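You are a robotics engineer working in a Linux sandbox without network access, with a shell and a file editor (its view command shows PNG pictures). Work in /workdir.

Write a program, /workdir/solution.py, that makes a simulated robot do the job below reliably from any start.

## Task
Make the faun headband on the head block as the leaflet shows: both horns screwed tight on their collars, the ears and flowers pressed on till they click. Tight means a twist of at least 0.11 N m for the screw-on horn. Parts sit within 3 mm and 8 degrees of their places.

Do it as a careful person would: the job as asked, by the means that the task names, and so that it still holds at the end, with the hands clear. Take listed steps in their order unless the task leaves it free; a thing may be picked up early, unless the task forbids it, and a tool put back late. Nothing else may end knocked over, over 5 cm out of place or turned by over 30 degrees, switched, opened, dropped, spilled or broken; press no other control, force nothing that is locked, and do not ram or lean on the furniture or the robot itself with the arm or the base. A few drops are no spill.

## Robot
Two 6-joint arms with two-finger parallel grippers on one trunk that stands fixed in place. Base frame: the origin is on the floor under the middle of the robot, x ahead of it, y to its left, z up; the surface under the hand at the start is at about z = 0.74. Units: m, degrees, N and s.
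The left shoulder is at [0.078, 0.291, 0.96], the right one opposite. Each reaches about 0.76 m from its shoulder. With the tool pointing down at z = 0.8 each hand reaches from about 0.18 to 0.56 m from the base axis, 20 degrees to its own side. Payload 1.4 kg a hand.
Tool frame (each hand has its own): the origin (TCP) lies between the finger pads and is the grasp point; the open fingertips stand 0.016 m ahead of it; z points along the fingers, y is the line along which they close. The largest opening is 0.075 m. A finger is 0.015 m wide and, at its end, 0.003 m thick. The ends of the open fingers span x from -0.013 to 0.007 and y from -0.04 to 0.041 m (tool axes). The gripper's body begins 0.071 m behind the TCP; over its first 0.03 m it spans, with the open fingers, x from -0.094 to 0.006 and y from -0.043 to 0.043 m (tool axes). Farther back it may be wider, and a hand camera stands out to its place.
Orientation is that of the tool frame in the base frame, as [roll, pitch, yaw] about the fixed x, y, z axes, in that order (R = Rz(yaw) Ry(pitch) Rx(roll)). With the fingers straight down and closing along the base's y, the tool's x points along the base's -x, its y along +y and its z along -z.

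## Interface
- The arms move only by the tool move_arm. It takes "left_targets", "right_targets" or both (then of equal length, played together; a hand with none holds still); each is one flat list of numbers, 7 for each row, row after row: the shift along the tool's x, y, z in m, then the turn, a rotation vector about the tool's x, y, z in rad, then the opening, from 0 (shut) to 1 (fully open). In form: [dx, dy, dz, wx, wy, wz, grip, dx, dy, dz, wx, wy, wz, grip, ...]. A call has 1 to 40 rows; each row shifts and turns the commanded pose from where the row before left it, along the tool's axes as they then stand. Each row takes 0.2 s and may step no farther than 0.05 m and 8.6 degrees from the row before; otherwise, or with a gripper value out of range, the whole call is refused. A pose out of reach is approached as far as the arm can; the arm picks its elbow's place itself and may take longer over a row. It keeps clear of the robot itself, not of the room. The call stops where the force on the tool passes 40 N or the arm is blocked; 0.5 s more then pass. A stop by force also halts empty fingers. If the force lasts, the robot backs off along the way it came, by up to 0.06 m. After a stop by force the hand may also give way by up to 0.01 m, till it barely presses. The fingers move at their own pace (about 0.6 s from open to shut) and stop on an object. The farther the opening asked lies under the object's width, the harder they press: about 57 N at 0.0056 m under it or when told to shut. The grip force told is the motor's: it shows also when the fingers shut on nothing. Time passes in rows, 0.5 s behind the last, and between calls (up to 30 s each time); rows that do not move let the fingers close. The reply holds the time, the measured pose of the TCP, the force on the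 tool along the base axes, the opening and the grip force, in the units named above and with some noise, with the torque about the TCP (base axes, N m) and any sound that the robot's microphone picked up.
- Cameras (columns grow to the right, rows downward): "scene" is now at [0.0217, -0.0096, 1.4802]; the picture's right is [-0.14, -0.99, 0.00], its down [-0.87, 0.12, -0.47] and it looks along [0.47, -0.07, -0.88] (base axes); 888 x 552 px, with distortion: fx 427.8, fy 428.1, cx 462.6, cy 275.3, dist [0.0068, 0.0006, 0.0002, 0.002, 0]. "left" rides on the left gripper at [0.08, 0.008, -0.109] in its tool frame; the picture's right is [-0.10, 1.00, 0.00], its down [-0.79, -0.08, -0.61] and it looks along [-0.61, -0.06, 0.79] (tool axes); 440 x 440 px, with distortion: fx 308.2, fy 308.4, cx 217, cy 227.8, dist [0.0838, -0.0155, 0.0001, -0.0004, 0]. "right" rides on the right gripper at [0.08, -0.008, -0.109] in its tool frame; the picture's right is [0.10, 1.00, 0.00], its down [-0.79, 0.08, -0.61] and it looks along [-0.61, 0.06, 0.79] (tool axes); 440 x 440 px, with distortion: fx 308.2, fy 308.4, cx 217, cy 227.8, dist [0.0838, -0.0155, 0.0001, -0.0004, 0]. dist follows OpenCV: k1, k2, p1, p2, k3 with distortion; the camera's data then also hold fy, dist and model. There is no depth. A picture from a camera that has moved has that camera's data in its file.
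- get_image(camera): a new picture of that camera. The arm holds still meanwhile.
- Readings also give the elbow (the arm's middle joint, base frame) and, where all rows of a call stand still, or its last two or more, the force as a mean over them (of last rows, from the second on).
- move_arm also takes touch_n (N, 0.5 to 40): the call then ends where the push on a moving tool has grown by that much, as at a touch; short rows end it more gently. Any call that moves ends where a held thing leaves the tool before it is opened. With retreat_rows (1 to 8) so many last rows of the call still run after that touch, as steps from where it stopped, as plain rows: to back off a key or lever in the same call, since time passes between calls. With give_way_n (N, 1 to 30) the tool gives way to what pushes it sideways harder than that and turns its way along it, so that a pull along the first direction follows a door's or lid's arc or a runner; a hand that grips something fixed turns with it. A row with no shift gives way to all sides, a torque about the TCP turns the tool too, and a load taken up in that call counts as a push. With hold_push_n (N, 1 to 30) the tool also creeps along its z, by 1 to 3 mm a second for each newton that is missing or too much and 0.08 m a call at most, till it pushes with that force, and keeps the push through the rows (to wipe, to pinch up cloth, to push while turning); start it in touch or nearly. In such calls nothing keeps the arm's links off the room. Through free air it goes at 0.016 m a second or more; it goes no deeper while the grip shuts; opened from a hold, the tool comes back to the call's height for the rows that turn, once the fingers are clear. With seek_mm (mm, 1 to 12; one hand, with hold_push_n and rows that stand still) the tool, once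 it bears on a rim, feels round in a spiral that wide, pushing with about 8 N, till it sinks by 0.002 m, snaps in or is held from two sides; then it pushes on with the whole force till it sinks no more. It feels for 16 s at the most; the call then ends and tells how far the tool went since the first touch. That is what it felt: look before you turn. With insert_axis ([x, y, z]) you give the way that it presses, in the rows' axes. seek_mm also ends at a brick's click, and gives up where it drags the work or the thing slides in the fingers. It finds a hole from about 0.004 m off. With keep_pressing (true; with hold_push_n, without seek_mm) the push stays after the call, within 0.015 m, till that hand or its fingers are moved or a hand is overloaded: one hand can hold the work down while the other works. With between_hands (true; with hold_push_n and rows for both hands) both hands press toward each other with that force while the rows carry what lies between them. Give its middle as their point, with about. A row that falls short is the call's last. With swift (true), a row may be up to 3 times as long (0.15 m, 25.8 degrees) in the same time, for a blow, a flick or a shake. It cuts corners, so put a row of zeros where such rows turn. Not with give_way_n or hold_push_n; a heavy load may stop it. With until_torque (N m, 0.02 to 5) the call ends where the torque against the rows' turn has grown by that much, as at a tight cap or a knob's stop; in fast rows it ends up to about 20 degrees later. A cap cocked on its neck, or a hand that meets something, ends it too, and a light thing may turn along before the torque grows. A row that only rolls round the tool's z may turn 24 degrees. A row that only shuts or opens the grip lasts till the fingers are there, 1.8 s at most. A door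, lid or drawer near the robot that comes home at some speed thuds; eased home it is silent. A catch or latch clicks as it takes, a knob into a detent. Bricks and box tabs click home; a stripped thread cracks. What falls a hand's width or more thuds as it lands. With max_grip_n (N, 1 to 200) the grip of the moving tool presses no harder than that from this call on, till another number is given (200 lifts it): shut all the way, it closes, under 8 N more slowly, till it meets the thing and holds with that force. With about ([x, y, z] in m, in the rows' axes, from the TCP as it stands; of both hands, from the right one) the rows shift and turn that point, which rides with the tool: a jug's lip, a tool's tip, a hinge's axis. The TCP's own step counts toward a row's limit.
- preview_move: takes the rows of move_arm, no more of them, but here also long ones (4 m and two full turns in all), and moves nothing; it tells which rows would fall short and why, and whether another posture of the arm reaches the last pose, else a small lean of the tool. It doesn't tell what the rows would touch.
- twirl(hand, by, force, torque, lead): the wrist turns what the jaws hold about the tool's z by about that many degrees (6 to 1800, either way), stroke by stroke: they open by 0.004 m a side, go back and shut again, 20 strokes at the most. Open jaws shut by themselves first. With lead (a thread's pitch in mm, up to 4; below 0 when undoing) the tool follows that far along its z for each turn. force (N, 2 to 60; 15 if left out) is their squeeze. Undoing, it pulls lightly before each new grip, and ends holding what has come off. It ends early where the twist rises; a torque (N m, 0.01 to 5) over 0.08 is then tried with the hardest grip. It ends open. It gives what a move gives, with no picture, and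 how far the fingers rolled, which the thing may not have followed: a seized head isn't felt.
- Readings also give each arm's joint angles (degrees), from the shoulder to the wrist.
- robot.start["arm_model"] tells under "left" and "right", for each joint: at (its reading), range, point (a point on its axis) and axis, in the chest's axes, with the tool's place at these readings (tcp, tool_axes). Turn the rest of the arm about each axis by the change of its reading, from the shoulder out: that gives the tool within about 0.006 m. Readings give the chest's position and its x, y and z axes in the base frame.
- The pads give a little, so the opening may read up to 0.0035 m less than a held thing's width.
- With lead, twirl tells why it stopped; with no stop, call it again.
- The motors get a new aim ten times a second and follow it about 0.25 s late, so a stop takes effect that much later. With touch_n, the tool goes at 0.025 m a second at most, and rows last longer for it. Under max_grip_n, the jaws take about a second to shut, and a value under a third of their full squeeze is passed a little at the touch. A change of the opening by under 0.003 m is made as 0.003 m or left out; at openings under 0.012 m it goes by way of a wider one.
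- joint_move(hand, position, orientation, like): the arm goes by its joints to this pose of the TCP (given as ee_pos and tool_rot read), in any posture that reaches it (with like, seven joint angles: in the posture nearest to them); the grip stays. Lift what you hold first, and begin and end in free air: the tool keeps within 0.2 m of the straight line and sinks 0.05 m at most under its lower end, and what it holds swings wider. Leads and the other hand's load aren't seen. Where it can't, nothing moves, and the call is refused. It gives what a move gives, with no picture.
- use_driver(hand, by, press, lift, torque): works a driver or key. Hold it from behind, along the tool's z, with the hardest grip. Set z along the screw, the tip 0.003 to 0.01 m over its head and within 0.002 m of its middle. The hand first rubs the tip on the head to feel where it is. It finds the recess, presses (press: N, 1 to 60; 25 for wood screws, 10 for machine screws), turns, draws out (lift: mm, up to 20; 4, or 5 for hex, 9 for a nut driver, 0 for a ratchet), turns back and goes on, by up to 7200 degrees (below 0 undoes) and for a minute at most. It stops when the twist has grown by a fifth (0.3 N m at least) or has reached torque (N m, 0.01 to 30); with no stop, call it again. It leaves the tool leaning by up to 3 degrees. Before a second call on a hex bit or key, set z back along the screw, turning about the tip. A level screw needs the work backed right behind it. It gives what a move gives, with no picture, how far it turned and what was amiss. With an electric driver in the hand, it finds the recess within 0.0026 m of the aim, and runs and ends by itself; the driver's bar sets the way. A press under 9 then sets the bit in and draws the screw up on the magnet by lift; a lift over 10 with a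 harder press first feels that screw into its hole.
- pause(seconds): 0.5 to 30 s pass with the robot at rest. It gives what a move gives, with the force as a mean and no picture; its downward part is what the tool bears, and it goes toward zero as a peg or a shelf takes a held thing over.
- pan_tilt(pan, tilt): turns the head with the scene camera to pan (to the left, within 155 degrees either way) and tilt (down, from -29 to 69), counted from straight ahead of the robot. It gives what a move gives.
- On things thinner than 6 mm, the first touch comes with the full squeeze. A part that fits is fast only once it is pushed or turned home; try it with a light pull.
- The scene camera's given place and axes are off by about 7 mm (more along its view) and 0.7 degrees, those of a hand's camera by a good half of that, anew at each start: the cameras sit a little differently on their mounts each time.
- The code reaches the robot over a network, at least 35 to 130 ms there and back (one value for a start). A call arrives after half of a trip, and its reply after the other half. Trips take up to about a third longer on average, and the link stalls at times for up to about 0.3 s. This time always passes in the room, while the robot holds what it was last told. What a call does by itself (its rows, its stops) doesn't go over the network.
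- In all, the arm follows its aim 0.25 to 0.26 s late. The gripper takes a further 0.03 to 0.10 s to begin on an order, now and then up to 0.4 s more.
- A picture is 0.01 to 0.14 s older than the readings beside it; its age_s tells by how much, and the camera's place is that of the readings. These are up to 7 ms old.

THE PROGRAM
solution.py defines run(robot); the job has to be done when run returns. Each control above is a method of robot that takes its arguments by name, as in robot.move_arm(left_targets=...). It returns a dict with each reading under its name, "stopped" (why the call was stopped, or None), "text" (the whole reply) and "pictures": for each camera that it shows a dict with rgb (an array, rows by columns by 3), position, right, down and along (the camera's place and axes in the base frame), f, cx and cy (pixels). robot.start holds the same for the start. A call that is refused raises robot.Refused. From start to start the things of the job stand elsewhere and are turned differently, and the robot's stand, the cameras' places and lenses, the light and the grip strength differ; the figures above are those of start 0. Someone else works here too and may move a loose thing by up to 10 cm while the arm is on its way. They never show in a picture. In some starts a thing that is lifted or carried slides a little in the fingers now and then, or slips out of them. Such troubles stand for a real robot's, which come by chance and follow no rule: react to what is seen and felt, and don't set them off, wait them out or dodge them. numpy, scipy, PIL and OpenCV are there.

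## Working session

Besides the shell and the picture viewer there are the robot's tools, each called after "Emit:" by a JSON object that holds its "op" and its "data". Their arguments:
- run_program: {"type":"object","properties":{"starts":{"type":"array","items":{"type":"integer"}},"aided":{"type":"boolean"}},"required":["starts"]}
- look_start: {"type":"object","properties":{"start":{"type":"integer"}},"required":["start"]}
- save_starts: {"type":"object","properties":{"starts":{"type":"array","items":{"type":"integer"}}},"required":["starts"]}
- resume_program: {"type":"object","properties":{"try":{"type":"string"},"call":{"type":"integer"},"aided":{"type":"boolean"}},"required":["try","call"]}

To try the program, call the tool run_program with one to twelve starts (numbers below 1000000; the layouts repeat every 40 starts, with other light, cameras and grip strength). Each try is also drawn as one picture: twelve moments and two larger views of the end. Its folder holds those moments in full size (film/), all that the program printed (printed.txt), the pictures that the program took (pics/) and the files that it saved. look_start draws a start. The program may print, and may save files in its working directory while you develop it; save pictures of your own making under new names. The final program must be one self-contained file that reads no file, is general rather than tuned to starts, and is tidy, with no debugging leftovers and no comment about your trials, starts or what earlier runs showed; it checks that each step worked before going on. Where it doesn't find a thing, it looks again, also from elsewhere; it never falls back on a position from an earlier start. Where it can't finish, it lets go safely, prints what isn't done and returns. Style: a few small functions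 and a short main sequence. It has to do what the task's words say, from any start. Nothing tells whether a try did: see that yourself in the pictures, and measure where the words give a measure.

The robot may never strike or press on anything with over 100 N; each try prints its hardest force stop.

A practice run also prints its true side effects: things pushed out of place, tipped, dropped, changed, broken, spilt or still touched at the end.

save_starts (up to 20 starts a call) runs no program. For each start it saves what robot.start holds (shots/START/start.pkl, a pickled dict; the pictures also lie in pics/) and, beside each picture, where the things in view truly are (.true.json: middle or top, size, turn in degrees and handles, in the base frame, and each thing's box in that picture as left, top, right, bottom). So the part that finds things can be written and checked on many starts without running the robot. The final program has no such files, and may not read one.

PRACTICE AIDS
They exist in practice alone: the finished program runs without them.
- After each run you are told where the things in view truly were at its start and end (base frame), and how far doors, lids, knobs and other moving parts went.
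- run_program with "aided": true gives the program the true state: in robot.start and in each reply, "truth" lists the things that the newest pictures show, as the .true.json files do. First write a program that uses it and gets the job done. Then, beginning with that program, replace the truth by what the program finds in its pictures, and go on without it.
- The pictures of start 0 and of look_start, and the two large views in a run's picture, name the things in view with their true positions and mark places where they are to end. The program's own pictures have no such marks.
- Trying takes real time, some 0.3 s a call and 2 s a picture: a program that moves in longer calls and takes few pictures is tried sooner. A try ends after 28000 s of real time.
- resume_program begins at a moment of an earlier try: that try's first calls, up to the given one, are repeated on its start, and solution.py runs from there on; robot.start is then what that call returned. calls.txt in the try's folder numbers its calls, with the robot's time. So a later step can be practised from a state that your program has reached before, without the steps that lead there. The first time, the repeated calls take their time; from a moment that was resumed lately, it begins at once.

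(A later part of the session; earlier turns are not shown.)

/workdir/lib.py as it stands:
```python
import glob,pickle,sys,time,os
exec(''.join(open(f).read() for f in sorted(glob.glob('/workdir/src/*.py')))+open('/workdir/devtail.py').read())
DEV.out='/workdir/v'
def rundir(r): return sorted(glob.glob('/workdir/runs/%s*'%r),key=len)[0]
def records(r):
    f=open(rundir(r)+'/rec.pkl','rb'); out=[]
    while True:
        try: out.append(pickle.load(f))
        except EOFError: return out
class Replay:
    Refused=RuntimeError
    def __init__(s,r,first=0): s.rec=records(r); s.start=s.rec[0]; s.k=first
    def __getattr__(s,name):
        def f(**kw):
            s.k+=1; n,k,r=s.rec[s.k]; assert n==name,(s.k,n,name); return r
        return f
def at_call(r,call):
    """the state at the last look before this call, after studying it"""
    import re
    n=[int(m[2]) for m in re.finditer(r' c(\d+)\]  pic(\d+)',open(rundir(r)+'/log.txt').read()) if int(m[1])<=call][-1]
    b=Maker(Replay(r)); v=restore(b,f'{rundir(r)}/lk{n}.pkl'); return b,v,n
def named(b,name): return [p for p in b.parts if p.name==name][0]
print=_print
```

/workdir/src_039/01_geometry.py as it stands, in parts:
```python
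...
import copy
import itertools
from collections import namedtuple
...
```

```bash
cd /workdir && sed -i 's/^import itertools$/import itertools\nimport re/' src/01_geometry.py && cat src/12_make.py src/13_run.py
```

```text
# ---------------------------------------------------------------- handling the parts

LIGHT_GRIP, FIRM_GRIP, TURNING_GAP = 10, 48, 48


class Maker(Bench):
    def approach(self, arm, part, tool, opening):
        self.go(arm, part.pose @ tool @ shift(-BACK * Z), opening)
        if not self.look(arm.camera).shows(part) and part.parent is self.board:
            raise Trouble('it is not where it was')
        arm.settle(part.pose @ tool @ shift(-BACK * Z), PAD, 4, 4, 2)
        arm.line(part.pose @ tool @ shift(-3 * Z))
        self.look(arm.camera)
        arm.settle(part.pose @ tool, PAD, (1, 1, 0.7), 2, 5)

    def pinch(self, arm, part, tool, width, force):
        self.approach(arm, part, tool, width + SPARE)
        arm.fingers(0, force)
        if not max(width - 7, 1) < arm.opening < width + 5:
            self.let_go(arm, width)
            raise Trouble('the fingers missed it')

    def grab(self, part, arm, tool, width):
        """Takes a part from the table, from the other hand, or off its pin unless it has clicked after all."""
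        giver = part.parent
        self.pinch(arm, part, tool, width, part.kind.squeeze)
        part.go_with(arm, tool)
        part.presses = 0
        if arm.clicked and giver is part.host:
            return self.leave(arm, part)
        if giver is arm.other:
            self.let_go(giver)
            arm.line(arm.pose @ shift(-BACK * Z))
            self.park(giver)
        else:
            self.lift(arm, part)
        self.check_hold(arm, part)

    def pick_up(self, part):
        """Takes a part that lies about, or else shoves it to a roomier place."""
        self.inspect(part)
        try:
            grasp = Planner(self, part).first_grasp()
        except Trouble:
            if shoves := list(Planner(self, part).shoves()):
                self.shove(part, *min(shoves, key=lambda shove: shove[0])[1:])
            raise
        self.grab(part, *grasp)

    def shove(self, part, arm, tool, way, force):
        self.approach(arm, part, tool, 0)
        arm.line(shift((SHOVE + 8) * way) @ arm.pose, 0.1, -force * Z)
        part.put(self.board, shift(0.7 * SHOVE * way) @ part.pose, 10, 10)
        arm.line(shift(5 * Z - 5 * way) @ arm.pose @ shift(-BACK * Z))

    def lift(self, arm, part):
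        """Lifts a part, away from the table's edge where there is room for that."""
        inward = np.clip(-BOARD_HALF[0] - apply(inverse(self.board.pose), part.centre)[0], 0, LIFT) * X
        raised = shift(LIFT * Z) @ arm.pose
        roomy = self.space(arm, part).clearance(arm, posture(arm.base, shift(inward) @ raised)[None], arm.opening)[0] > 7
        arm.line(shift(inward * roomy) @ raised)

    def let_go(self, arm, width=None):
        arm.fingers((width or arm.opening + 1.5) + SPARE)
        arm.line(arm.pose @ shift(-BACK * Z))

    def check_hold(self, arm, part):
        if arm.opening < 1:
            raise Trouble('it slipped out of the fingers')
        part.slide()
        self.look(arm.camera)

    def carry(self, arm, part):
        """Takes a held part to its seat, or to where it is gripped anew."""
        try:
            *_, end, where = Planner(self, part).plan(keep=True)[0]
        except Trouble:
            end, where = Planner(self, part).refuge(), 'table'
        {'seat': self.set_on, 'table': self.set_down, 'air': self.pass_on}[where](arm, part, end)

    def pass_on(self, arm, part, place):
        """Hands a part over, or sets it down if the other hand finds no hold on it."""
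        self.go(arm, place @ inverse(part.state))
        self.check_hold(arm, part)
        self.peer(part.centre, [arm.camera.pose[:3, 3]], subject=part, busy=[arm.q])
        try:
            grasp = Planner(self, part).first_grasp()
        except Trouble:
            self.set_down(arm, part, Planner(self, part).refuge())
        else:
            self.grab(part, *grasp)

    def set_down(self, arm, part, place):
        self.go(arm, shift(LIFT * Z) @ place @ inverse(part.state))
        self.check_hold(arm, part)
        arm.line(shift(-Z) @ place @ inverse(part.state), 0.15)
        part.ride_on(self.board)
        part.loosen(6, 2)
        part.tried.append(arm.pose)
        self.let_go(arm)

    def set_on(self, arm, part, seat):
        self.lower(arm, part, seat)
        if part.shape is HORN:
            self.first_turn(arm, part)
        self.leave(arm, part)

    def leave(self, arm, part):
        part.ride_on(part.host)
        self.let_go(arm)
        part.done = arm.clicked and bool(part.kind.top)
        part.done |= self.is_home(part) and not part.kind.proud

    def lower(self, arm, part, seat):
        """Lowers the held part onto its pin while the other hand watches, after a miss from another side."""
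        def above(rise):
            return part.host.pose @ shift(rise * Z) @ seat @ inverse(part.state)
        self.go(arm, above(part.stem + 15))
        self.check_hold(arm, part)
        tip = apply(part.host.pose @ seat, CROWN + 25 * Z if part is self.band else part.stem * Z)
        later = posture(arm.base, np.array([above(0), above(0) @ shift(-BACK * Z)]))
        eyes = [arm.camera.pose[:3, 3]]
        for attempt, aside in enumerate((0, -1.2, 1.2, 0, -2, 2)):
            if attempt in (0, 1, 3):
                eyes.append(self.peer(tip + 3 * attempt * Z, eyes, subject=part, busy=[arm.q, *later]).eye)
            arm.line(above(part.stem + 4), 0.15)
            for _ in range(3):
                self.look_with_both()
                before = arm.q
                if arm.settle(shift(aside * X) @ above(part.stem + 2), part.state[:3, 3]) and before is arm.q:
                    break
            if part.kind.top or attempt and part is not self.band:
                arm.push(part.state[:3, 3], 3 * self.footward(part, part.stem * Z), 56, -6.5 * Z, 2.3)
            if not part.kind.top:
                arm.line(above(part.kind.proud - 1), 0.08)
            if self.coax(arm, part):
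                return
            arm.line(shift(6 * Z) @ arm.pose, 0.15)
            arm.line(above(part.stem + 8), 0.15)
            self.jostle()
            self.check_hold(arm, part)
        raise Trouble('it does not go onto its pin')

    def has_gone_on(self, part):
        self.jostle()
        part.slide(0.5)
        self.look_with_both()
        return part.on_pin

    def coax(self, arm, part):
        """Tells whether a lowered part is on its pin. A flower that may be is pressed; an ear that is not quite is stirred on."""
        on = self.has_gone_on(part)
        if not part.kind.top:
            return on
        aside, height = np.linalg.norm(part.offset[:2, 3]), part.offset[2, 3]
        if part.kind.turns and aside < 4.5 and height < part.stem - 2:
            self.press(arm, part, 14, 19)
        elif not on and aside < 6.5 and height < part.stem - 1:
            self.press(arm, part)
        else:
            return arm.clicked or on
        return arm.clicked or self.has_gone_on(part)

    def footward(self, part, point):
        """The way from a point over a seat to the band's feet. Pushed along it, the band stays upright."""
        at = apply(self.band.offset @ part.seat, point)
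        return self.head.pose[:3, :3] @ unit(at.clip((-8, -70, 0), (8, 70, 0)) - at)

    def press(self, arm, part, *forces):
        """Stirs a held part lightly toward its pin, then pushes harder and harder till there is a click."""
        own, way = apply(part.state, 10 * Z), self.footward(part, 10 * Z)
        with suppress(Trouble):
            if not arm.clicked:
                arm.push(own, 3 * way, 20, -np.r_[part.offset[:2, 3].clip(-3, 3), 3], 2)
            for force in forces:
                if not arm.clicked:
                    arm.push(own, force * way)

    def press_anew(self, flower):
        """Takes hold again of a flower that has righted itself on its pin, and presses it."""
        arm, tool, width = Planner(self, flower).touch(flower.kind.grasps.fitting)
        flower.put(self.band, self.band.pose @ flower.seat @ turn(Z, yaw_of(flower.offset)) @ shift(1.7 * Z), 0.7, 0.5)
        self.pinch(arm, flower, tool, width, flower.kind.squeeze)
        flower.go_with(arm, tool)
        flower.tried.append(arm.pose)
        self.press(arm, flower, 14, 19, 25)
        if not (arm.clicked or self.has_gone_on(flower)):
            raise Trouble('it has come off its pin')
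        self.leave(arm, flower)

    def poke(self, ear):
        """Presses an ear home with the shut fingertips, clear of its leaf. They draw it upright, since it clicks only so."""
        top, inward = ear.kind.top * Z, shift(-2.2 * np.sign(ear.seat[1, 3]) * Y)
        grasps = ear.kind.unhindered(zip(*touches(top, itertools.product(range(0, 360, 15), (15, 30, 45, 55), range(-90, 91, 30)))))
        arm, tool, _ = Planner(self, ear, grasps._replace(tools=inward @ grasps.tools)).touch()
        self.go(arm, ear.pose @ shift(10 * Z) @ tool @ shift(-15 * Z), 0)
        self.watch(arm, ear)
        arm.line(ear.pose @ shift(3 * Z) @ tool)
        self.watch(arm, ear)
        arm.settle(ear.pose @ shift(2 * Z) @ tool, PAD, 1, 3, 5)
        own, way = apply(inverse(arm.pose) @ ear.pose, top + 2 * Z), unit(self.footward(ear, top) - 2 * Z)
        away = shift(8 * Z) @ arm.pose @ shift(-15 * Z)
        arm.line(shift(-3.5 * Z) @ arm.pose, 0.08)
        with suppress(Trouble):
            for force in (3, 14, 3, 17, 3, 22, 3, 28):
                aside = apply(self.band.pose @ ear.seat, top) - apply(arm.pose, own)
                if ear.is_square and not arm.clicked and aside[2] < 4:
                    arm.push(own, force * way, 10, aside.clip(-3, 3) * (1, 1, 0))
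                    self.watch(arm, ear)
        ear.tried.append(arm.pose)
        arm.line(away)
        ear.done = arm.clicked
        self.is_home(ear)

    def watch(self, arm, ear):
        """Looks whether an ear has swung round its peg."""
        ear.loosen((2, 1, 3), 0.2, 5 * Z)
        self.look(arm.camera)

    def upright(self, horn):
        """A horn's seat as it is when the band stands straight."""
        return self.band.pose @ turn(Y, -np.degrees(to_twist(self.band.offset)[1])) @ horn.seat

    def first_turn(self, arm, horn):
        """Starts the thread, so that the horn stays on when the fingers open."""
        self.park(arm.other)
        swings = np.array([turn(horn.pose[:3, 2], -degrees, horn.pose[:3, 3]) @ arm.pose for degrees in range(5, 91, 5)])
        free = np.minimum.accumulate(self.within_reach(arm, swings, self.space(arm, horn), 3))
        if free[0]:
            arm.follow(posture(arm.base, swings[free]), 0.6, -2 * Z)

    def within_reach(self, arm, tools, space, slack):
        """At which tool poses there is room for the hand to open and to draw back."""
        there, back = posture(arm.base, np.array([tools, tools @ shift(-BACK * Z)]))
        gaps = np.minimum(space.clearance(arm, there, TURNING_GAP), space.clearance(arm, back, TURNING_GAP))
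        return (arm.slack(there) > slack) & (arm.slack(back) > 0) & (gaps > 3)

    def arc(self, horn):
        """The arm and the tool poses, in the seat's frame, of the longest swing round a horn.

        A steep hand comes close to the horn's tip, so it is used only where a level one has little room.
        """
        space, arcs = self.space(horn, *self.arms), []
        for tilts, least in (([78, 84, 90], 12), ([68], 4)):
            for arm, tilt in itertools.product(self.arms, tilts):
                tools = np.array([shift(19 * Z) @ downward(yaw, tilt) @ shift(-PAD) for yaw in range(130, -131, -5)])
                free = self.within_reach(arm, self.upright(horn) @ tools, space, 7)
                arcs += [(arm, tools[run[free[run]]]) for run in np.split(np.arange(len(tools)), np.flatnonzero(~free))]
            arm, tools = max(arcs, key=lambda arc: len(arc[1]))
            if len(tools) >= least:
                return arm, tools
        raise Trouble('there is no room to turn it')

    def straddle(self, arm, horn, tool):
        self.go(arm, self.band.pose @ horn.seat @ tool @ shift(-BACK * Z), TURNING_GAP)
        self.look(arm.camera)
        arm.line(self.band.pose @ horn.seat @ tool)
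        self.look(arm.camera)

    def withstands(self, arm, horn, twist):
        """Turns a firmly held horn on, degree by degree. Tells whether it stood up to that twist, in N m."""
        start, (axis, at), before = arm.pose, horn.pose[:3, 2:].T, 0
        for degrees in range(1, 16):
            arm.follow([posture(arm.base, turn(axis, -degrees, at) @ start)], 0.3, -Z)
            if before + arm.torque[2] >= 2 * twist:
                return True
            before = arm.torque[2]
        return False

    def stroke(self, arm, horn, tools, twist=0):
        """Swings a horn on with a light grip, or tries it with a twist. Tells whether it has proved tight."""
        arm.settle(self.band.pose @ horn.seat @ tools[0], PAD, 1.2, 2, 3)
        arm.fingers(0, FIRM_GRIP if twist else LIGHT_GRIP)
        if abs(arm.opening - 30) > 6:
            self.let_go(arm, TURNING_GAP - SPARE)
            self.is_home(horn)
            raise Trouble('the fingers missed it')
        path, start = posture(arm.base, self.upright(horn) @ tools), arm.pose
        if not twist:
            arm.follow(path[1:], 0.8, -3 * Z)
        elif self.withstands(arm, horn, twist):
            arm.send([arm.command(arm.q)])
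            return True
        degrees = yaw_of(arm.pose @ inverse(start) @ turn(Z, 150)) - 150
        horn.state = horn.state @ turn(Z, degrees) @ shift(degrees / 360 * Z)
        horn.loosen((0.3, 0.3, 8), (0.2, 0.2, 0.3), np.zeros(3))
        self.jostle()
        arm.fingers(TURNING_GAP)
        arm.follow(path[np.linalg.norm(path - arm.q, axis=1).argmin()::-1])
        return False

    def has_arrived(self, arm, horn):
        """Looks how far a horn has stayed behind the fingers, and whether it now stands as it is to end."""
        view, followed = View(self.picture(arm.camera), arm.camera), horn.state

        def share(lag):
            horn.state = followed @ turn(Z, lag)
            return view.fit(horn, self.solids(horn), NEVER) or 0
        low = horn.offset[2, 3] < 3.5
        shares = {lag: share(lag) - lag / 5000 for lag in (0, 20, 40, -yaw_of(horn.offset) % 360 * low)}
        if max(shares.values()) < 0.7:
            shares |= {lag: share(lag) - 0.1 for lag in range(60, 350, 25)}
        horn.state = followed @ turn(Z, max(shares, key=shares.get))
        self.study(view)
        return low and abs(yaw_of(horn.offset)) < 22

    def screw(self, horn):
        """Turns a horn down its thread, a millimetre a turn. The last swings end just past where it may get tight."""
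        (arm, tools), stays, tight = self.arc(horn), 0, False
        self.straddle(arm, horn, tools[0])
        for _ in range(600 // len(tools) + 8):
            enough = int((yaw_of(horn.offset) + 25) % 360 + 30) // 5 if horn.offset[2, 3] < 2.5 else None
            self.stroke(arm, horn, tools[:enough])
            stays = stays + 1 if self.has_arrived(arm, horn) else 0
            if tight := stays > 0 and self.stroke(arm, horn, tools, max(0.34 - 0.04 * stays, 0.2)):
                horn.put(self.band, self.band.pose @ horn.seat, (0.5, 0.5, 8), (0.3, 0.3, 1))
                break
        self.let_go(arm, TURNING_GAP - SPARE)
        horn.done = self.is_home(horn) and tight
        if not horn.done:
            raise Trouble('it does not get tight')

    def is_home(self, part):
        """Looks how a part sits, now that the hand is off it; in doubt, from other sides too."""
        part.loosen(2, 1.5)
        self.jostle()
        views = self.look_with_both()
        while len(views) < 4 and not (part.on_pin and any(view.shows(part) for view in views)):
            views.append(self.peer(part.centre, [view.eye for view in views], subject=part))
        if not part.done and not any(view.shows(part) for view in views):
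            part.found = 0
        return bool(part.found and part.on_pin and part.offset[2, 3] < 2.5)

    def straighten(self):
        """Sets the band upright in its rests, by a horn."""
        band = self.band
        for horn in [part for part in self.parts if part.shape is HORN] * 3:
            self.peer(band.centre, [self.peer(band.centre, subject=band).eye], subject=band)
            if np.linalg.norm(apply(band.offset, CROWN) - CROWN) < 2.5:
                return
            try:
                arm, tool, width = Planner(self, horn).touch()
                self.pinch(arm, horn, tool, width, LIGHT_GRIP)
                target = self.upright(horn) @ horn.offset @ tool
                arm.line(target, 0.1)
                arm.settle(target, PAD, tries=4)
                band.state = band.seat
                band.loosen((0.5, 3, 1), 0.5, np.zeros(3))
                self.let_go(arm)
            except Trouble:
                self.recover()
        raise Trouble('the headband does not stand straight')

    def advance(self, part):
        """Does the next thing that a part needs."""
        if not part.found:
            self.search(part)
        elif part.parent in self.arms:
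            self.carry(part.parent, part)
        elif part.on_pin and part.shape is HORN:
            self.screw(part)
        elif part.on_pin and part.kind.top and part.presses < 2 and part.is_square:
            part.presses += 1
            (self.press_anew if part.kind.turns else self.poke)(part)
        elif part.parent is self.board:
            self.pick_up(part)
        else:
            self.grab(part, *Planner(self, part).first_grasp())

    def recover(self):
        """Notes what the hands have lost, draws them out of tight places, and parks the empty ones."""
        for arm in self.arms:
            part = self.held(arm)
            if part and arm.opening < 1:
                part.ride_on(self.board)
                part.found, part = 0, None
            with suppress(Trouble):
                if part and (part.on_pin or arm.clicked):
                    self.leave(arm, part)
                elif part:
                    arm.line(shift(LIFT * Z) @ arm.pose)
                elif self.space(arm).clearance(arm, arm.q[None], arm.opening)[0] < 8:
                    self.let_go(arm)
        for arm in self.idle() * 2:
            with suppress(Trouble):
                self.park(arm)
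        self.jostle()

    def work_on(self, part, till):
        """Advances a part, in spite of setbacks, till a condition holds. Tells whether it does."""
        setbacks = 0
        for _ in range(50):
            if till() or setbacks > 15:
                break
            try:
                self.advance(part)
            except Trouble as trouble:
                print(f'{part.name}: {trouble}')
                part.tried += [self.target, *(arm.pose for arm in self.arms)]
                self.recover()
                setbacks += 1
        return till()

    def make_room(self):
        """Lays those parts on the board that would be hard to get at once the headband is in the way."""
        for part in self.parts[1:]:
            if part.found and Planner(self, part).is_hemmed_in():
                self.work_on(part, lambda: part.parent in self.arms)
                self.clear_away()

    def fit_on(self, part):
        if not self.work_on(part, lambda: part.done):
            raise Trouble(f'the {part.name} could not be fitted')
        for arm in self.arms:
            arm.clicked = False

    def clear_away(self):
        """Sets down what the hands still hold and takes them out of the way."""
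        for arm in self.arms * 3:
            try:
                if part := self.held(arm):
                    self.set_down(arm, part, Planner(self, part).refuge())
                self.park(arm)
            except Trouble:
                self.recover()


def run(robot):
    maker = Maker(robot)
    try:
        maker.survey()
        maker.make_room()
        for part in maker.parts:
            maker.fit_on(part)
        maker.straighten()
        print('The faun headband is made.')
    except Trouble as trouble:
        print(f'Not finished: {trouble}. Still to fit:', ', '.join(part.name for part in maker.parts if not part.done) or 'nothing')
    maker.clear_away()
```

```bash
cd /workdir && cat src/07_arm.py src/10_bench.py
```

```text
# ---------------------------------------------------------------- one arm

FULL_OPENING, PAD, PALM = 75.0, np.array([0.5, 0, 7.0]), np.array([-11, 0, -96.0])
STIFFNESS = 1000 * np.array([68, 68, 68, 9, 9, 9.0])
# How far a joint lags its command: friction, friction under load, sag under load, local friction, local rest.
LAG = np.radians([(0.48, 0.31, 0.36, 0.62, 0.75, 0.8), (0, 0.72, 0.55, 0.4, 0.3, 0), [-0.12] * 6, [0] * 6, [0] * 6]).T
LAG_DOUBT = np.diag(np.radians([0.13, 0.15, 0.12, 0.1, 0.14]) ** 2)
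# How far a joint may be off its reading: constant, two waves, flex under load, two kinds of play, local rest.
SKEW = np.radians(np.outer([2.2, 1.5, 1.5, 0.6, 0.2, 0.1, 0.13], np.ones(6)))
USUAL = np.radians([0, 35, 90, 30, 0, 0])
OUT_OF_REACH = 'out of reach'
JOINT_SETS = np.array(list(itertools.product((0, 1), repeat=6)))


class Arm(Frame):
    """An arm as a frame at its tool. Joint angles are true ones; only `read` and `aim` are the motors'."""

    def __init__(self, robot, belief, side):
        self.robot, self.name, self.sign = robot, side, 1 if side == 'left' else -1
        joints = robot.start['arm_model'][side]['point']
        self.base = 1000 * (np.r_[joints[0][:2], joints[1][2]] + robot.start['chest position'])
        super().__init__(belief, None, np.zeros(SKEW.shape), np.diag(SKEW.ravel() ** 2))
        self.other, self.heading, self.grip, self.clicked = None, np.zeros(6), 1.0, False
        self.lag, self.lag_doubt = LAG, LAG_DOUBT
        self.read = self.angles(robot.start)
        self.take_readings(robot.start)
        self.aim, self.aim_known = chain(self.base, self.read)[0], False
        self.camera = Camera(belief, self, inverse(self.aim) @ camera_pose(robot.start['pictures'][side]), spread(0.3, 3), side)

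    def angles(self, reply):
        """The joint readings, refined by the finer reading of the tool's position."""
        flip = -self.sign
        q = np.radians(np.delete(reply[self.name + '_joint angles'], 2) - (0, 0, 0, 0, 90, 0)) * (flip, 1, 1, 1, flip, flip)
        at = chain(self.base, q)[0][:3, 3]
        J = jacobian(self.base, q, at)[3:]
        return q + J.T @ np.linalg.solve(J @ J.T + 150 ** 2 * np.eye(3), 1000 * np.array(reply[self.name + '_ee_pos']) - at)

    def take_readings(self, reply):
        before, self.read = self.read, self.angles(reply)
        travel = np.degrees(self.read - before)
        self.heading = np.clip(self.heading + travel * 8, -1, 1)
        self.opening, self.torque = 1000 * max(reply[self.name + '_width'], 0), reply[self.name + '_wrist_torque']
        self.shape = hand_shape(round(self.opening * 4) / 4)
        kept = np.ones(SKEW.shape)
        kept[-1] = np.exp(-np.linalg.norm(travel) / 25)
        self.state, fading = self.state * kept, np.r_[1, 1, 1, kept[-1, :2]]
        self.lag, self.lag_doubt = self.lag * fading, LAG_DOUBT + (self.lag_doubt - LAG_DOUBT) * np.outer(fading, fading)
        slope = np.eye(kept.size, len(self.belief.cov), self.span.start) * kept.reshape(-1, 1)
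        self.belief.restate(self.span, slope, np.diag((SKEW ** 2 * (1 - kept ** 2)).ravel()))
        self.terms = self.skew_terms(self.read, self.heading)
        self.correct(self.state, np.zeros(SKEW.size))

    def skew_terms(self, read, heading):
        loads, away = load(self.base, read), read - USUAL
        borne = np.tanh(loads / 0.1)
        return np.array([np.ones(6), np.sin(away), np.cos(away) - 1, loads, borne, heading * (1 - abs(borne)), np.ones(6)])

    def correct(self, state, step):
        self.state = state + step.reshape(SKEW.shape)
        self.q = self.read + (self.state * self.terms).sum(0)
        self.tool, self.joints, _ = chain(self.base, self.q)

    @property
    def pose(self):
        return self.tool

    def slope(self):
        J = np.kron(np.eye(2), self.tool[:3, :3].T) @ jacobian(self.base, self.q, self.tool[:3, 3])
        slope = np.zeros((6, len(self.belief.cov)))
        slope[:, self.span] = (J[:, None] * self.terms).reshape(6, -1)
        return slope

    def links(self, q):
        across, joints = spin(2, q[0])[:, 1], chain(self.base, q)[1]
        return [(shape, pose(np.c_[np.cross(across, unit(b - a)), across, unit(b - a)], a))
                for shape, a, b in zip(LINKS, joints[1:], joints[2:])]

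    def solids(self, postures):
        return [solid for q in postures for solid in [(self.shape, chain(self.base, q)[0]), *self.links(q)]]

    def lag_terms(self, read, heading):
        loads = load(self.base, read)
        return np.array([heading, heading * abs(loads), loads, heading, np.ones(6)]).T

    def learn_lag(self, aim, heading, degrees):
        """Takes in how far the joints that were led on have stayed behind their aim, as known within so many degrees."""
        terms = self.lag_terms(self.read, heading) * (abs(heading[:, None]) > 0.95)
        miss, doubt = aim - self.read - (self.lag * terms).sum(1), self.lag_doubt + LAG_DOUBT * (0, 0, 0, 0.1, 0.1)
        shared = (doubt * terms[:, None]).sum(2)
        gain = shared / ((shared * terms).sum(1) + np.radians(degrees) ** 2 + (miss / 5) ** 2)[:, None]
        self.lag, self.lag_doubt = self.lag + gain * miss[:, None], doubt - gain[..., None] * shared[:, None]

    def command(self, q, heading=np.zeros(6), effort=0):
        """The aim that takes joints which move in these directions to q, and has them exert these torques there."""
        read = q
        for _ in range(3):
            read = q - (self.state * self.skew_terms(read, np.where(heading, heading, self.heading))).sum(0)
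        return read + (self.lag * self.lag_terms(read, heading)).sum(1) + effort / STIFFNESS

    def effort(self, q, point, force):
        """The joint torques for a force at a point of the tool."""
        return jacobian(self.base, q, apply(chain(self.base, q)[0], point))[3:].T @ force

    def listen(self, reply):
        """Notes for both arms if the part that is being fitted has clicked."""
        if re.search('^heard.*(snap|click)', reply['text'].lower(), re.MULTILINE):
            self.clicked = self.other.clicked = True
        return reply

    def call(self, control, **arguments):
        reply = self.listen(control(**arguments))
        for arm in (self, self.other):
            arm.take_readings(reply)
        return reply

    def take_aim(self):
        """Commands the present pose, since steps from a command that is not quite known go astray."""
        here = chain(self.base, self.read)[0]
        with suppress(self.robot.Refused):
            self.call(self.robot.joint_move, hand=self.name, position=(here[:3, 3] / 1000).tolist(),
                      orientation=Rotation.from_matrix(here[:3, :3]).as_euler('xyz', degrees=True).tolist())
            self.aim, self.aim_known = here, True

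    def play(self, rows, **options):
        """Plays rows, and tells what cut them short, if anything."""
        reply = self.call(self.robot.move_arm, **{self.name + '_targets': np.ravel(rows).tolist()}, **options)
        hitch = reply['stopped'] or OUT_OF_REACH * (OUT_OF_REACH in reply['text'])
        for arm in (self, self.other) if hitch else ():
            arm.aim, arm.aim_known = chain(arm.base, arm.read)[0], False
            arm.take_aim()
        return hitch

    def send(self, aims):
        rows = []
        for aim in aims:
            last = posture(self.base, self.aim)
            jump = to_twist(inverse(self.aim) @ chain(self.base, aim)[0])
            count = int(max(np.linalg.norm(jump[:3]) / 0.14, np.linalg.norm(jump[3:]) / 45)) + 1
            for T in chain(self.base, np.linspace(last, aim, count + 1)[1:])[0]:
                step, self.aim = to_twist(inverse(self.aim) @ T), T
                rows.append([*step[3:] / 1000, *step[:3], self.grip])
        for k in range(0, len(rows), 40):
            hitch = self.play(rows[k:k + 40])
            if hitch == OUT_OF_REACH:
                return
            if hitch:
                raise Trouble(f'the {self.name} arm was {hitch}')

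    def leading(self, steps, point, forces):
        """The aims that lead each joint by its friction through these postures, and the directions at the end."""
        headings = np.tanh(np.degrees(np.diff(steps, axis=0)) / 0.03)
        return [self.command(q, way, self.effort(q, point, force)) for q, way, force in zip(steps[1:], headings, forces)], headings[-1]

    def follow(self, path, pace=1.0, force=np.zeros(3)):
        """Moves through these postures with soft start and stop."""
        path = np.vstack([self.q, path])
        tools = chain(self.base, path)[0]
        jumps = [to_twist(inverse(a) @ b) for a, b in zip(tools, tools[1:])]
        done = np.cumsum([0] + [max(np.linalg.norm(j[:3]) / 0.12, np.linalg.norm(j[3:]) / 35, 1e-6) / pace for j in jumps])
        speed = np.convolve(np.ones(int(done[-1]) + 1), np.ones(3))
        marks = np.r_[0, np.cumsum(speed)] * done[-1] / speed.sum()
        steps = np.array([np.interp(marks, done, joint) for joint in path.T]).T
        aims, heading = self.leading(steps, PAD, itertools.repeat(force))
        self.send([*aims, aims[-1], self.command(path[-1])])
        if not force.any():
            self.learn_lag(aims[-1], heading, 0.13)

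    def line(self, target, pace=0.3, force=np.zeros(3)):
        """Moves the tool straight to a pose."""
        if not self.aim_known:
            self.take_aim()
        way = to_twist(inverse(self.pose) @ target)
        path = posture(self.base, np.array([self.pose @ from_twist(way * share) for share in np.linspace(0.2, 1, 5)]))
        if self.slack(path).min() < -8:
            raise Trouble(f'the {self.name} arm cannot reach that far')
        self.follow(path, pace, force)

    def reading(self, q):
        """Roughly what the motors read in a posture."""
        return q - self.state[0] - self.state[1] * np.sin(q - USUAL) - self.state[2] * (np.cos(q - USUAL) - 1)

    def slack(self, q):
        """Degrees left to the nearest joint limit; below zero the posture is out of reach."""
        read = self.reading(q)
        return np.degrees(np.minimum(read - LIMITS[:, 0], LIMITS[:, 1] - read).min(-1))

    def spine(self, q):
        """Points along the arm, from its foot to the middle of the hand, where the robot itself takes them to be."""
        tools, joints, _ = chain(self.base, self.reading(q))
        limbs = [np.linspace(joints[:, k], joints[:, k + 1], 6, axis=1) for k in (1, 2)]
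        return np.concatenate([joints[:, :1] - 50 * Z, *limbs, joints[:, 4:], apply(tools, [PALM])], 1)

    def room(self, q, opening):
        """How far the robot takes the hand to be from its stand and from its own upper arm."""
        balls = apply(chain(self.base, self.reading(q))[0], hand_balls(opening))
        far = np.linalg.norm(balls - balls.clip(STAND.points[0], STAND.points[-1]), axis=-1)
        bulky = HAND_BALLS[:, 4] == 0
        far[:, bulky] = np.minimum(far[:, bulky], distances(balls[:, bulky], self.spine(q)[:, :7]).min(-1) - 42)
        return (far - HAND_BALLS[:, 3]).min(-1)

    def settle(self, target, point, mm=(0.6, 0.6, 1.2), degrees=1.8, tries=6):
        """Nudges as few joints as possible against their friction till a point of the tool is in its place."""
        scale = 1 / np.sqrt(np.diag(spread(degrees, mm)))
        for _ in range(tries):
            at = apply(self.pose, point)
            miss = scale * np.r_[to_twist(target @ inverse(self.pose))[:3], apply(target, point) - at]
            if abs(miss).max() < 1:
                return True
            J = scale[:, None] * jacobian(self.base, self.q, at) * JOINT_SETS[:, None]
            moves = np.linalg.solve(J.mT @ J + 300 * np.eye(6), J.mT @ miss[:, None])
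            left = (((J @ moves)[..., 0] - miss) ** 2).sum(1) + (J ** 2).sum((1, 2)) * np.radians(0.1) ** 2
            move, before = moves[1:][left[1:].argmin(), :, 0], self.read
            heading = np.sign(move)
            push = self.command(self.q + move, heading)
            self.send([push] * 3 + [self.command(self.q + move)])
            stuck = (self.read - before) * heading < np.minimum(0.3 * abs(move), 0.001)
            self.learn_lag(push + np.radians(0.2) * heading * stuck, heading, 0.07)
        return False

    def push(self, point, force, rows=8, travel=np.zeros(3), stir=0):
        """Builds up a force at a point of the tool through the joints' springs, and lets go again.

        Meanwhile the tool may travel a little and stir along a rosette, so that a hole finds its pin; then the force comes late.
        """
        shares, count = np.r_[np.linspace(0, 1, rows), 1][:, None], np.arange(rows + 1)
        rosette = spin(2, 0.17 * count)[..., 0] * np.sin(0.8 * count)[:, None]
        shifts = shares * travel + stir * rosette * (4 * shares * (1 - shares)) ** 0.5
        steps = posture(self.base, np.array([shift(by) @ self.pose for by in shifts]))
        self.send(self.leading(steps, point, force * shares[1:] ** (6 if stir else 2.5))[0])
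        effort = self.effort(self.q, point, force)
        q = np.linspace(steps[-1], self.q - 0.12 * effort / STIFFNESS, 4)
        self.send([self.command(q[k], effort=effort * (3 - k) / 3) for k in (1, 2, 3)])

    def fingers(self, opening, force=40):
        before, self.grip = self.grip, float(np.clip(opening / FULL_OPENING, 0, 1))
        if self.grip != before:
            self.play([0.0] * 6 + [self.grip], max_grip_n=force)


# ---------------------------------------------------------------- looking and getting about

GAZES = np.array([downward(yaw, tilt, roll) for yaw in range(-120, 121, 15) for tilt in range(-30, 61, 15)
                  for roll in (-35, 0, 35)])
NOOKS = (130, 0), (-150, 0), (60, 130), (60, -130), (100, 330), (100, -330), (-120, 300), (-120, -300)


class Bench:
    """Both arms, the cameras and all that is known of the things in front of them."""

    def __init__(self, robot):
        self.robot, self.belief = robot, Belief()
        self.arms = [Arm(robot, self.belief, side) for side in ('left', 'right')]
        self.arms[0].other, self.arms[1].other = self.arms[::-1]
        self.scene = Camera(self.belief, None, np.eye(4), spread(0.6, 7), 'scene')
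        self.board = Frame(self.belief, None, shift((430, 0, 749)), spread(0, 0), BOARD)
        self.head = Frame(self.belief, self.board, np.eye(4), spread((0.05, 0.05, 0.3), (0.3, 0.3, 0.1)), HEAD)
        self.leaflet = Frame(self.belief, self.board, shift(500 * X), spread(0, 0), LEAFLET)
        self.parts = kit(self.head)
        self.band, self.target = self.parts[0], np.eye(4)

    def solids(self, *without):
        things = [self.board, self.head, self.leaflet, *self.arms, *(part for part in self.parts if part.found)]
        links = [link for arm in self.arms if arm not in without for link in arm.links(arm.q)]
        fixed = [(STAND, np.eye(4)), (NEIGHBOURS, self.board.pose)]
        return [(thing.shape, thing.pose) for thing in things if thing not in without] + links + fixed

    def space(self, *without):
        return Space(self.board.pose, self.solids(*without))

    def held(self, arm):
        return next((part for part in self.parts if part.parent is arm), None)

    def idle(self):
        return [arm for arm in self.arms if not self.held(arm)]

    def go(self, arm, target, opening=None):
        """Takes the tool to a pose by a clear way, with the other arm parked unless it holds something."""
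        self.target = target
        if arm.other in self.idle():
            self.park(arm.other)
        part = self.held(arm)
        carried = apply(part.state, part.shape.skin[::len(part.shape.skin) // 150 + 1]) if part else np.zeros((0, 3))
        space, goal = self.space(arm, part), posture(arm.base, target)
        if opening is not None:
            self.ready_fingers(arm, opening, space, goal)
        arm.follow(space.route(arm, goal, carried), 0.7 if part else 1.0)
        arm.aim_known = False
        if np.linalg.norm((arm.pose - target)[:3, 3]) > 25:
            raise Trouble(f'the {arm.name} arm fell short')

    def ready_fingers(self, arm, opening, space, goal):
        """Sets the empty fingers as soon as there is room for that on the way to a posture."""
        def room(path):
            return np.min([space.clearance(arm, path, width, enough=15) for width in np.linspace(opening, arm.opening, 4, False)], axis=0)
        if abs(opening - arm.opening) > 3 and room(arm.q[None])[0] < 5:
            path = space.route(arm, goal, np.zeros((0, 3)))
            arm.follow(path[:room(path).argmax() + 1])
        arm.fingers(opening)

    def park(self, arm):
        goal = np.radians([55 * arm.sign, 0, 90, 75, 0, 0])
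        if abs(goal - arm.q).max() > 0.1:
            arm.follow(self.space(arm).route(arm, goal, np.zeros((0, 3))))

    def picture(self, camera):
        return self.arms[0].listen(self.robot.get_image(camera=camera.name))['pictures'][camera.name]

    def look(self, camera):
        return self.study(View(self.picture(camera), camera))

    def look_with_both(self):
        return [self.look(arm.camera) for arm in self.arms]

    def study(self, view):
        """Fits all that a picture shows. The view's `shares` tell how well each thing was met."""
        view.balance(self.solids())
        near = [part for part in self.parts if part.found and (view.camera is self.scene or np.linalg.norm(part.centre - view.eye) < 400)]
        for thing in [self.head, self.board, *sorted(near, key=lambda part: part.parent is self.board)]:
            if thing.parent is self.board and thing is not self.head:
                thing.loosen(1, 0.3)
                self.bed(thing)
            if (share := self.fit(view, thing)) is not None:
                view.shares[thing] = share
        return view

    def fit(self, view, thing):
        """Fits one thing. The head block, the band and a held part count as moved only if that fits clearly better."""
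        held, others = thing.parent in self.arms and view.camera is thing.parent.camera, self.solids(thing)
        if held or self.head in (thing, thing.parent):
            least = 0.75 if held else 0.65
            share = view.fit(thing, others, least)
            if share is None or share >= least:
                return share
            states, cov, least = self.belief.states(), self.belief.cov.copy(), max(share + 0.08 * held, 0.5)
            (thing.slide if held else self.jostle)(1.5)
            if (moved := view.fit(thing, others, least) or 0) >= least or share < 0.5:
                return moved
            self.belief.cov = cov
            self.belief.correct(states, np.zeros(len(cov)))
        return view.fit(thing, others)

    def jostle(self, times=1):
        """Allows for the head block having given way to a touch, and the band within the play of its rests."""
        self.head.loosen(*times * np.array([(0.03, 0.03, 0.4), (0.3, 0.3, 0.02)]), np.zeros(3))
        if self.band.parent is self.head:
            self.band.loosen(*times * np.array([(0.4, 1.5, 0.5), (0.4, 0.4, 0.3)]), np.zeros(3))
            for k, play in ((0, 0.015), (2, 0.01), (3, 0.7), (4, 1.5), (5, 0.8)):
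                self.belief.measure(self.band.slope_from(self.head)[k], -to_twist(self.band.offset)[k], play)

    def bed(self, part):
        """Uses the fact that a part lying about touches the board or the table."""
        points = apply(part.state, part.shape.skin)
        heights = points[:, 2] + BOARD_THICK * (abs(points[:, :2]) > BOARD_HALF).any(1)
        k, up = heights.argmin(), part.state[2, :3]
        slope = np.r_[np.cross(part.shape.skin[k], up), up] @ part.slope_from(self.board)
        if abs(heights[k]) < 3:
            self.belief.measure(slope, -heights[k], 0.6)

    def viewpoint(self, arm, target, known=(), distance=(190, 240, 300, 370, 450), subject=None, busy=()):
        """The cheapest tool pose with a free sight of a point, from another side than the `known` eyes.

        It leaves room for the other arm to take the `busy` postures.
        """
        tools = np.concatenate([shift(target) @ GAZES @ shift(-apply(arm.camera.state, (0, -0.2 * far, far))) for far in distance])
        q = posture(arm.base, tools)
        tools, q = tools[arm.slack(q) > 8], q[arm.slack(q) > 8]
        for other in busy:
            roomy = distances(arm.spine(q), arm.other.spine(other[None])).min((1, 2)) > 175
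            tools, q = tools[roomy], q[roomy]
        rays = apply(tools, arm.camera.state[:3, 3]) - target
        cost = np.linalg.norm(rays, axis=1) / 40 + np.linalg.norm(q - arm.q, axis=1)
        cost -= 6 * unit(rays)[:, 2] * (target[2] < self.board.pose[2, 3] + 50)
        for eye in known:
            cost += 10 * (unit(rays) @ unit(eye - target)) ** 4
        space = Space(self.board.pose, self.solids(*self.idle()) + arm.other.solids(busy))
        solids = self.solids(*self.idle(), subject)
        for k in np.argsort(cost):
            eye, sight = target + rays[k], np.r_[np.eye(3), -np.eye(3)] * 6 - rays[k]
            if space.clearance(arm, q[k:k + 1], FULL_OPENING, enough=25)[0] >= 25:
                first = np.min([shape.hit(apply(inverse(T), eye), sight @ T[:3, :3])[0] for shape, T in solids], axis=0)
                if (first > 0.93).sum() >= 5:
                    return cost[k], tools[k]
        return NEVER, None

    def peer(self, target, known=(), arms=None, **options):
        """Looks at a point with the hand that suits best, or with the head if no hand has a free sight."""
        choices = [(*self.viewpoint(arm, target, known, **options), arm) for arm in arms or self.idle()]
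        cost, tool, arm = min(choices, key=lambda choice: choice[0], default=(NEVER, None, None))
        if cost == NEVER:
            return self.look(self.scene)
        with suppress(Trouble):
            self.go(arm, tool, FULL_OPENING)
        return self.look(arm.camera)

    def find_board(self):
        """Finds the head block, and with it the board, in the head camera's picture."""
        for tilt in (56, 48, 64):
            self.robot.pan_tilt(pan=0, tilt=tilt)
            picture = self.picture(self.scene)
            self.scene.state = camera_pose(picture)
            view, height, shifts = View(picture, self.scene), TABLE + BOARD_THICK + 90, lattice((60, 60, 0), 3)
            ahead, finds = (abs(view.plane(height)[..., :2] - (450, 0)) < 300).all(-1), []
            for pixel in view.blobs(['head'], ahead, 50, 4):
                at = view.at_height(pixel, height) - 90 * Z
                scores = view.match(HEAD, [shift(at)], shifts, np.zeros_like(ahead))[0]
                finds.append(Find(scores.max(), None, shift(at + shifts[scores.argmax()])))
            for find in best(finds, 4):
                self.board.put(None, find.pose, (0.1, 0.1, 1.5), (8, 8, 2))
                view.balance(self.solids())
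                if all((view.fit(thing, self.solids(thing)) or 0) >= 0.5 for thing in (self.head, self.board)):
                    return view
        raise Trouble('the head block is not in sight')

    def find_leaflet(self, view):
        """Finds the leaflet behind the board. If it is not made out, it counts as standing right at the board's edge."""
        def fit_from(at, least=NEVER):
            self.leaflet.put(self.board, self.board.pose @ shift(at) @ turn(Y, 27), (0.1, 1, 2.5), (8, 8, 0.5))
            return view.fit(self.leaflet, self.solids(self.leaflet), least) or 0
        if fit_from(max(lattice((30, 60, 0), 15) + (200, 0, -BOARD_THICK), key=fit_from), 0.5) < 0.5:
            fit_from((165, 0, -BOARD_THICK))

    def find_parts(self, view):
        """Searches a picture for the parts whose places are not known: first the band, which may hide others."""
        for parts in ([self.band], self.parts):
            views, finds = [view.keep(self.solids())], []
            for kind in dict.fromkeys(part.kind for part in parts if not part.found):
                rough = [best(guesses(views, kind, at, 0.7 * kind.shape.radius + 5), 2) for at in leads(views[0], self.board.pose, kind)]
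                finds += [refine(views, self.board.pose, find) for find in best(sum(rough, []), 8)]
            self.adopt([find._replace(score=find.score - 0.2 * find.kind.blunders_near(find.pose)) for find in finds])

    def adopt(self, finds):
        """Gives the best finds to the parts that are missing, one to a place. Twins get the seats on their sides."""
        for score, kind, T in best(finds, len(finds)):
            part = next((part for part in self.parts if part.kind is kind and not part.found), None)
            rivals = [other for other in self.parts if other.found and other.overlaps(kind.shape, T)]
            if part and score > max([CONVINCING, *(other.found for other in rivals)]):
                for other in rivals:
                    other.found = 0
                part.found, part.shape, part.down = score, kind.shape, -T[2, :3]
                part.put(self.board, T, 3, 2.5)
        for a, b in itertools.combinations([part for part in self.parts if part.found and part.parent is self.board], 2):
            if a.kind is b.kind and (a.centre - b.centre)[1] * a.seat[1, 3] < 0:
                a.seat, b.seat = b.seat, a.seat

    def inspect(self, part):
        """Finds out from two sides where a loose part lies, and whether it is not rather one that looks alike."""
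        at, views = part.centre, []
        for _ in range(2):
            views.append(self.peer(at, [view.eye for view in views], subject=part).keep(self.solids(part)))
        kinds = dict.fromkeys(other.kind for other in self.parts if not other.done and other.kind.resembles(part.kind))
        rough = [find for kind in kinds for find in guesses(views, kind, ground(self.board.pose, at), 15 + kind.shape.radius / 5)]
        find, = best([refine(views, self.board.pose, find) for find in [Find(0, part.kind, part.pose), *rough]], 1)
        part.found = 0
        if find.score > 2 * CONVINCING:
            min((other for other in self.parts if other.kind is find.kind and not other.done), key=lambda other: other.found).found = 0
        self.adopt([find])
        if not part.found:
            part.kind.blunders.append(at)
            raise Trouble('it is not where it was')

    def scout(self, parts, places):
        """Looks at places of the board with the hands, as long as one of these parts is missing."""
        for x, y in places:
            if not all(part.found for part in parts):
                self.find_parts(self.peer(apply(self.board.pose, (x, y, 15)), distance=(300, 370)))

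    def search(self, part):
        """Looks for a part with the head, then with the hands, and last among what has been taken for other parts."""
        for arm in self.arms:
            self.park(arm)
        view = self.look(self.scene)
        for other in self.parts:
            if other.parent is self.board and view.denies(other):
                other.found = 0
        self.find_parts(view)
        self.scout([part], NOOKS + np.random.default_rng(len(part.tried)).uniform(-35, 35, np.shape(NOOKS)))
        for other in sorted(self.parts, key=lambda other: not other.kind.resembles(part.kind)):
            if not part.found and other.found and other.parent is self.board:
                with suppress(Trouble):
                    self.inspect(other)
        if not part.found:
            raise Trouble('it is nowhere to be seen')

    def calibrate(self, arm):
        """Learns where the camera sits on the hand, then how far the joints are off, from views of the board."""
        for opening in (15, FULL_OPENING):
            arm.fingers(opening)
            View(self.picture(arm.camera), arm.camera).fit(arm, [])
        eyes = []
        for x, y, distance in ((0, 0, 400), (0, 60, 360), (0, 0, 300), (-60, 300, 300), (60, 220, 300), (0, 40, 260), (0, 0, 260)):
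            target = apply(self.board.pose, (x, y * arm.sign, 170 if y < 100 else 30))
            eyes.append(self.peer(target, eyes[-2:], [arm], distance=[distance]).eye)

    def survey(self):
        for arm in self.arms:
            arm.take_aim()
            arm.follow([np.r_[arm.q[0], np.radians([0, 90, 75]), arm.q[4:]]])
            self.park(arm)
        view = self.find_board()
        self.find_leaflet(view)
        self.find_parts(view)
        for arm in self.arms:
            self.calibrate(arm)
        self.scout(self.parts, NOOKS[:2])
        nouns = [part.noun for part in self.parts]
        self.parts.sort(key=lambda part: (nouns.index(part.noun), -part.seat[1, 3]))
```

```bash
cd /workdir && export OMP_NUM_THREADS=1; cat fake.py | head -120; (timeout 500 python fake.py 4 0 12 > /tmp/f4.txt 2>&1 &) ; timeout 500 python fake.py 7 0 12 > /tmp/f7.txt 2>&1; tail -20 /tmp/f4.txt /tmp/f7.txt
```

```text
# dry run with an ideal robot and ideal sight: python fake.py start firstpart lastpart
from lib import *
from lib import _print
L=pickle.load(open('layouts.pkl','rb')); s=int(sys.argv[1]); DEV.out=f'/workdir/v/fake{s}'; os.makedirs(DEV.out,exist_ok=True)
class Fake:
    Refused=RuntimeError
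    def __init__(f): f.start=records('022')[0]; f.t=0; f.w={'left':75,'right':75}; f.n=0
    def reply(f):
        r=dict(stopped=None,text='heard: click' if DEV.pushing else '',t=f.t); DEV.t=f.t; DEV.calls+=1
        for a in b.arms:
            q=posture(a.base,f.T[a.name]); fl=-a.sign
            r[a.name+'_joint angles']=np.insert(np.degrees(q)*(fl,1,1,1,fl,fl)+(0,0,0,0,90,0),2,0); r[a.name+'_ee_pos']=chain(a.base,q)[0][:3,3]/1000; r[a.name+'_width']=f.w[a.name]/1000; r[a.name+'_wrist_torque']=[0,0,.3]; r[a.name+'_finger_force']=r[a.name+'_ft_force']=0
        DEV.last=r; return r
    def joint_move(f,**k): f.t+=.8; return f.reply()
    def move_arm(f,**k):
        for a in b.arms:
            for row in np.reshape(k.get(a.name+'_targets',[]),(-1,7)):
                f.T[a.name]=f.T[a.name]@from_twist([*row[3:6],*row[:3]*1000]); f.t+=.2
                f.w[a.name]=row[6]*75 if row[6]>0 else min(f.w[a.name],f.width.get(a.name,0))
        f.t+=.7; return f.reply()
LAG*=0; LAG_DOUBT*=0; STIFFNESS*=100
f=Fake(); b=Maker(f); d=L[s]; b.board.state=d['board']; b.leaflet.state=d['leaflet']; f.width={}
if len(sys.argv)>4: b.board.state=shift((int(sys.argv[4]),int(sys.argv[5]),749)); DEV.out+='_'.join(sys.argv[3:]); os.makedirs(DEV.out,exist_ok=True); s=sys.argv[1:]
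for a in b.arms: a.read=np.radians([55*a.sign,0,90,75,0,0]); a.correct(0*a.state,np.zeros(42)); a.aim=a.pose
f.T={a.name:a.pose for a in b.arms}; first,last=int(sys.argv[2]),int(sys.argv[3])
for p,(fo,T,seat) in zip(b.parts,d['parts']): p.seat=seat; p.down=-T[2,:3]; p.found,p.parent,p.state=fo,b.board,T
nouns=[p.noun for p in b.parts]; b.parts.sort(key=lambda p:(nouns.index(p.noun),-p.seat[1,3]))
for p in b.parts[:first]: p.found,p.parent,p.state,p.done=1,p.host,p.seat,True
class V:
    def __init__(v,c): v.eye=c.pose[:3,3]; f.t+=2; f.n+=1; say(' look',c.name)
    def shows(v,t): return True
Bench.look=lambda s,c:V(c)
def insp(s,p): s.peer(p.centre,[s.peer(p.centre,subject=p).eye],subject=p)
Bench.inspect=insp
def nosearch(s,p): raise Trouble('nowhere')
Bench.search=nosearch
wrap(Maker,'pinch',None,lambda s,a,p,t,w,fo:f.width.update({a.name:w-1}))
wrap(Maker,'poke',None,lambda s,p:f.width.clear())
def _st(s,a,h,t,testing=0): f.width[a.name]=31
Maker.has_arrived=lambda s,a,h:True
wrap(Maker,'stroke',None,_st)
t0=time.time()
if first==0: b.make_room()
for p in b.parts[first:last+1]:
    t=f.t
    try: b.fit_on(p)
    except Trouble as e: print(s,'FAILED',e); b.clear_away(); p.found,p.parent,p.state,p.done=1,p.host,p.seat,True
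    _print(f'{p.noun[:3]}{f.t-t:.0f}',end=' ',flush=True)
if last==12: b.band.state=b.band.state@turn(Y,3); b.straighten(); b.clear_away()
_print('|',s,'t',round(f.t),'looks',f.n,'cpu',round(time.time()-t0))
tail: option used in invalid context -- 2
```

```bash
cd /workdir && for f in /tmp/f4.txt /tmp/f7.txt; do tail -n 20 $f; done; ls -d */ | head -80; ls runs 2>/dev/null | tail -5; cat lib.py
```

```text
hea73 col80 col77 hor227 hor177 ear293 ear184 pin94 pin85 dai100 dai93 hea74 col86 col76 hor275 hor220 ear147 ear206 pin94 pin102 dai96 dai96 sun93 red89 | 7 t 1692 looks 242 cpu 209
oldtones/
pics/
runs/
shots/
src/
src_021/
src_023/
src_024/
src_025/
src_026/
src_032/
src_034/
src_035/
src_038/
src_039/
src_v1/
src_v2/
start0/
v/
039_start63
039_start84
039_start85
039_start96
039_start98
import glob,pickle,sys,time,os
exec(''.join(open(f).read() for f in sorted(glob.glob('/workdir/src/*.py')))+open('/workdir/devtail.py').read())
DEV.out='/workdir/v'
def rundir(r): return sorted(glob.glob('/workdir/runs/%s*'%r),key=len)[0]
def records(r):
    f=open(rundir(r)+'/rec.pkl','rb'); out=[]
    while True:
        try: out.append(pickle.load(f))
        except EOFError: return out
class Replay:
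    Refused=RuntimeError
    def __init__(s,r,first=0): s.rec=records(r); s.start=s.rec[0]; s.k=first
    def __getattr__(s,name):
        def f(**kw):
            s.k+=1; n,k,r=s.rec[s.k]; assert n==name,(s.k,n,name); return r
        return f
def at_call(r,call):
    """the state at the last look before this call, after studying it"""
    import re
    n=[int(m[2]) for m in re.finditer(r' c(\d+)\]  pic(\d+)',open(rundir(r)+'/log.txt').read()) if int(m[1])<=call][-1]
    b=Maker(Replay(r)); v=restore(b,f'{rundir(r)}/lk{n}.pkl'); return b,v,n
def named(b,name): return [p for p in b.parts if p.name==name][0]
print=_print
```

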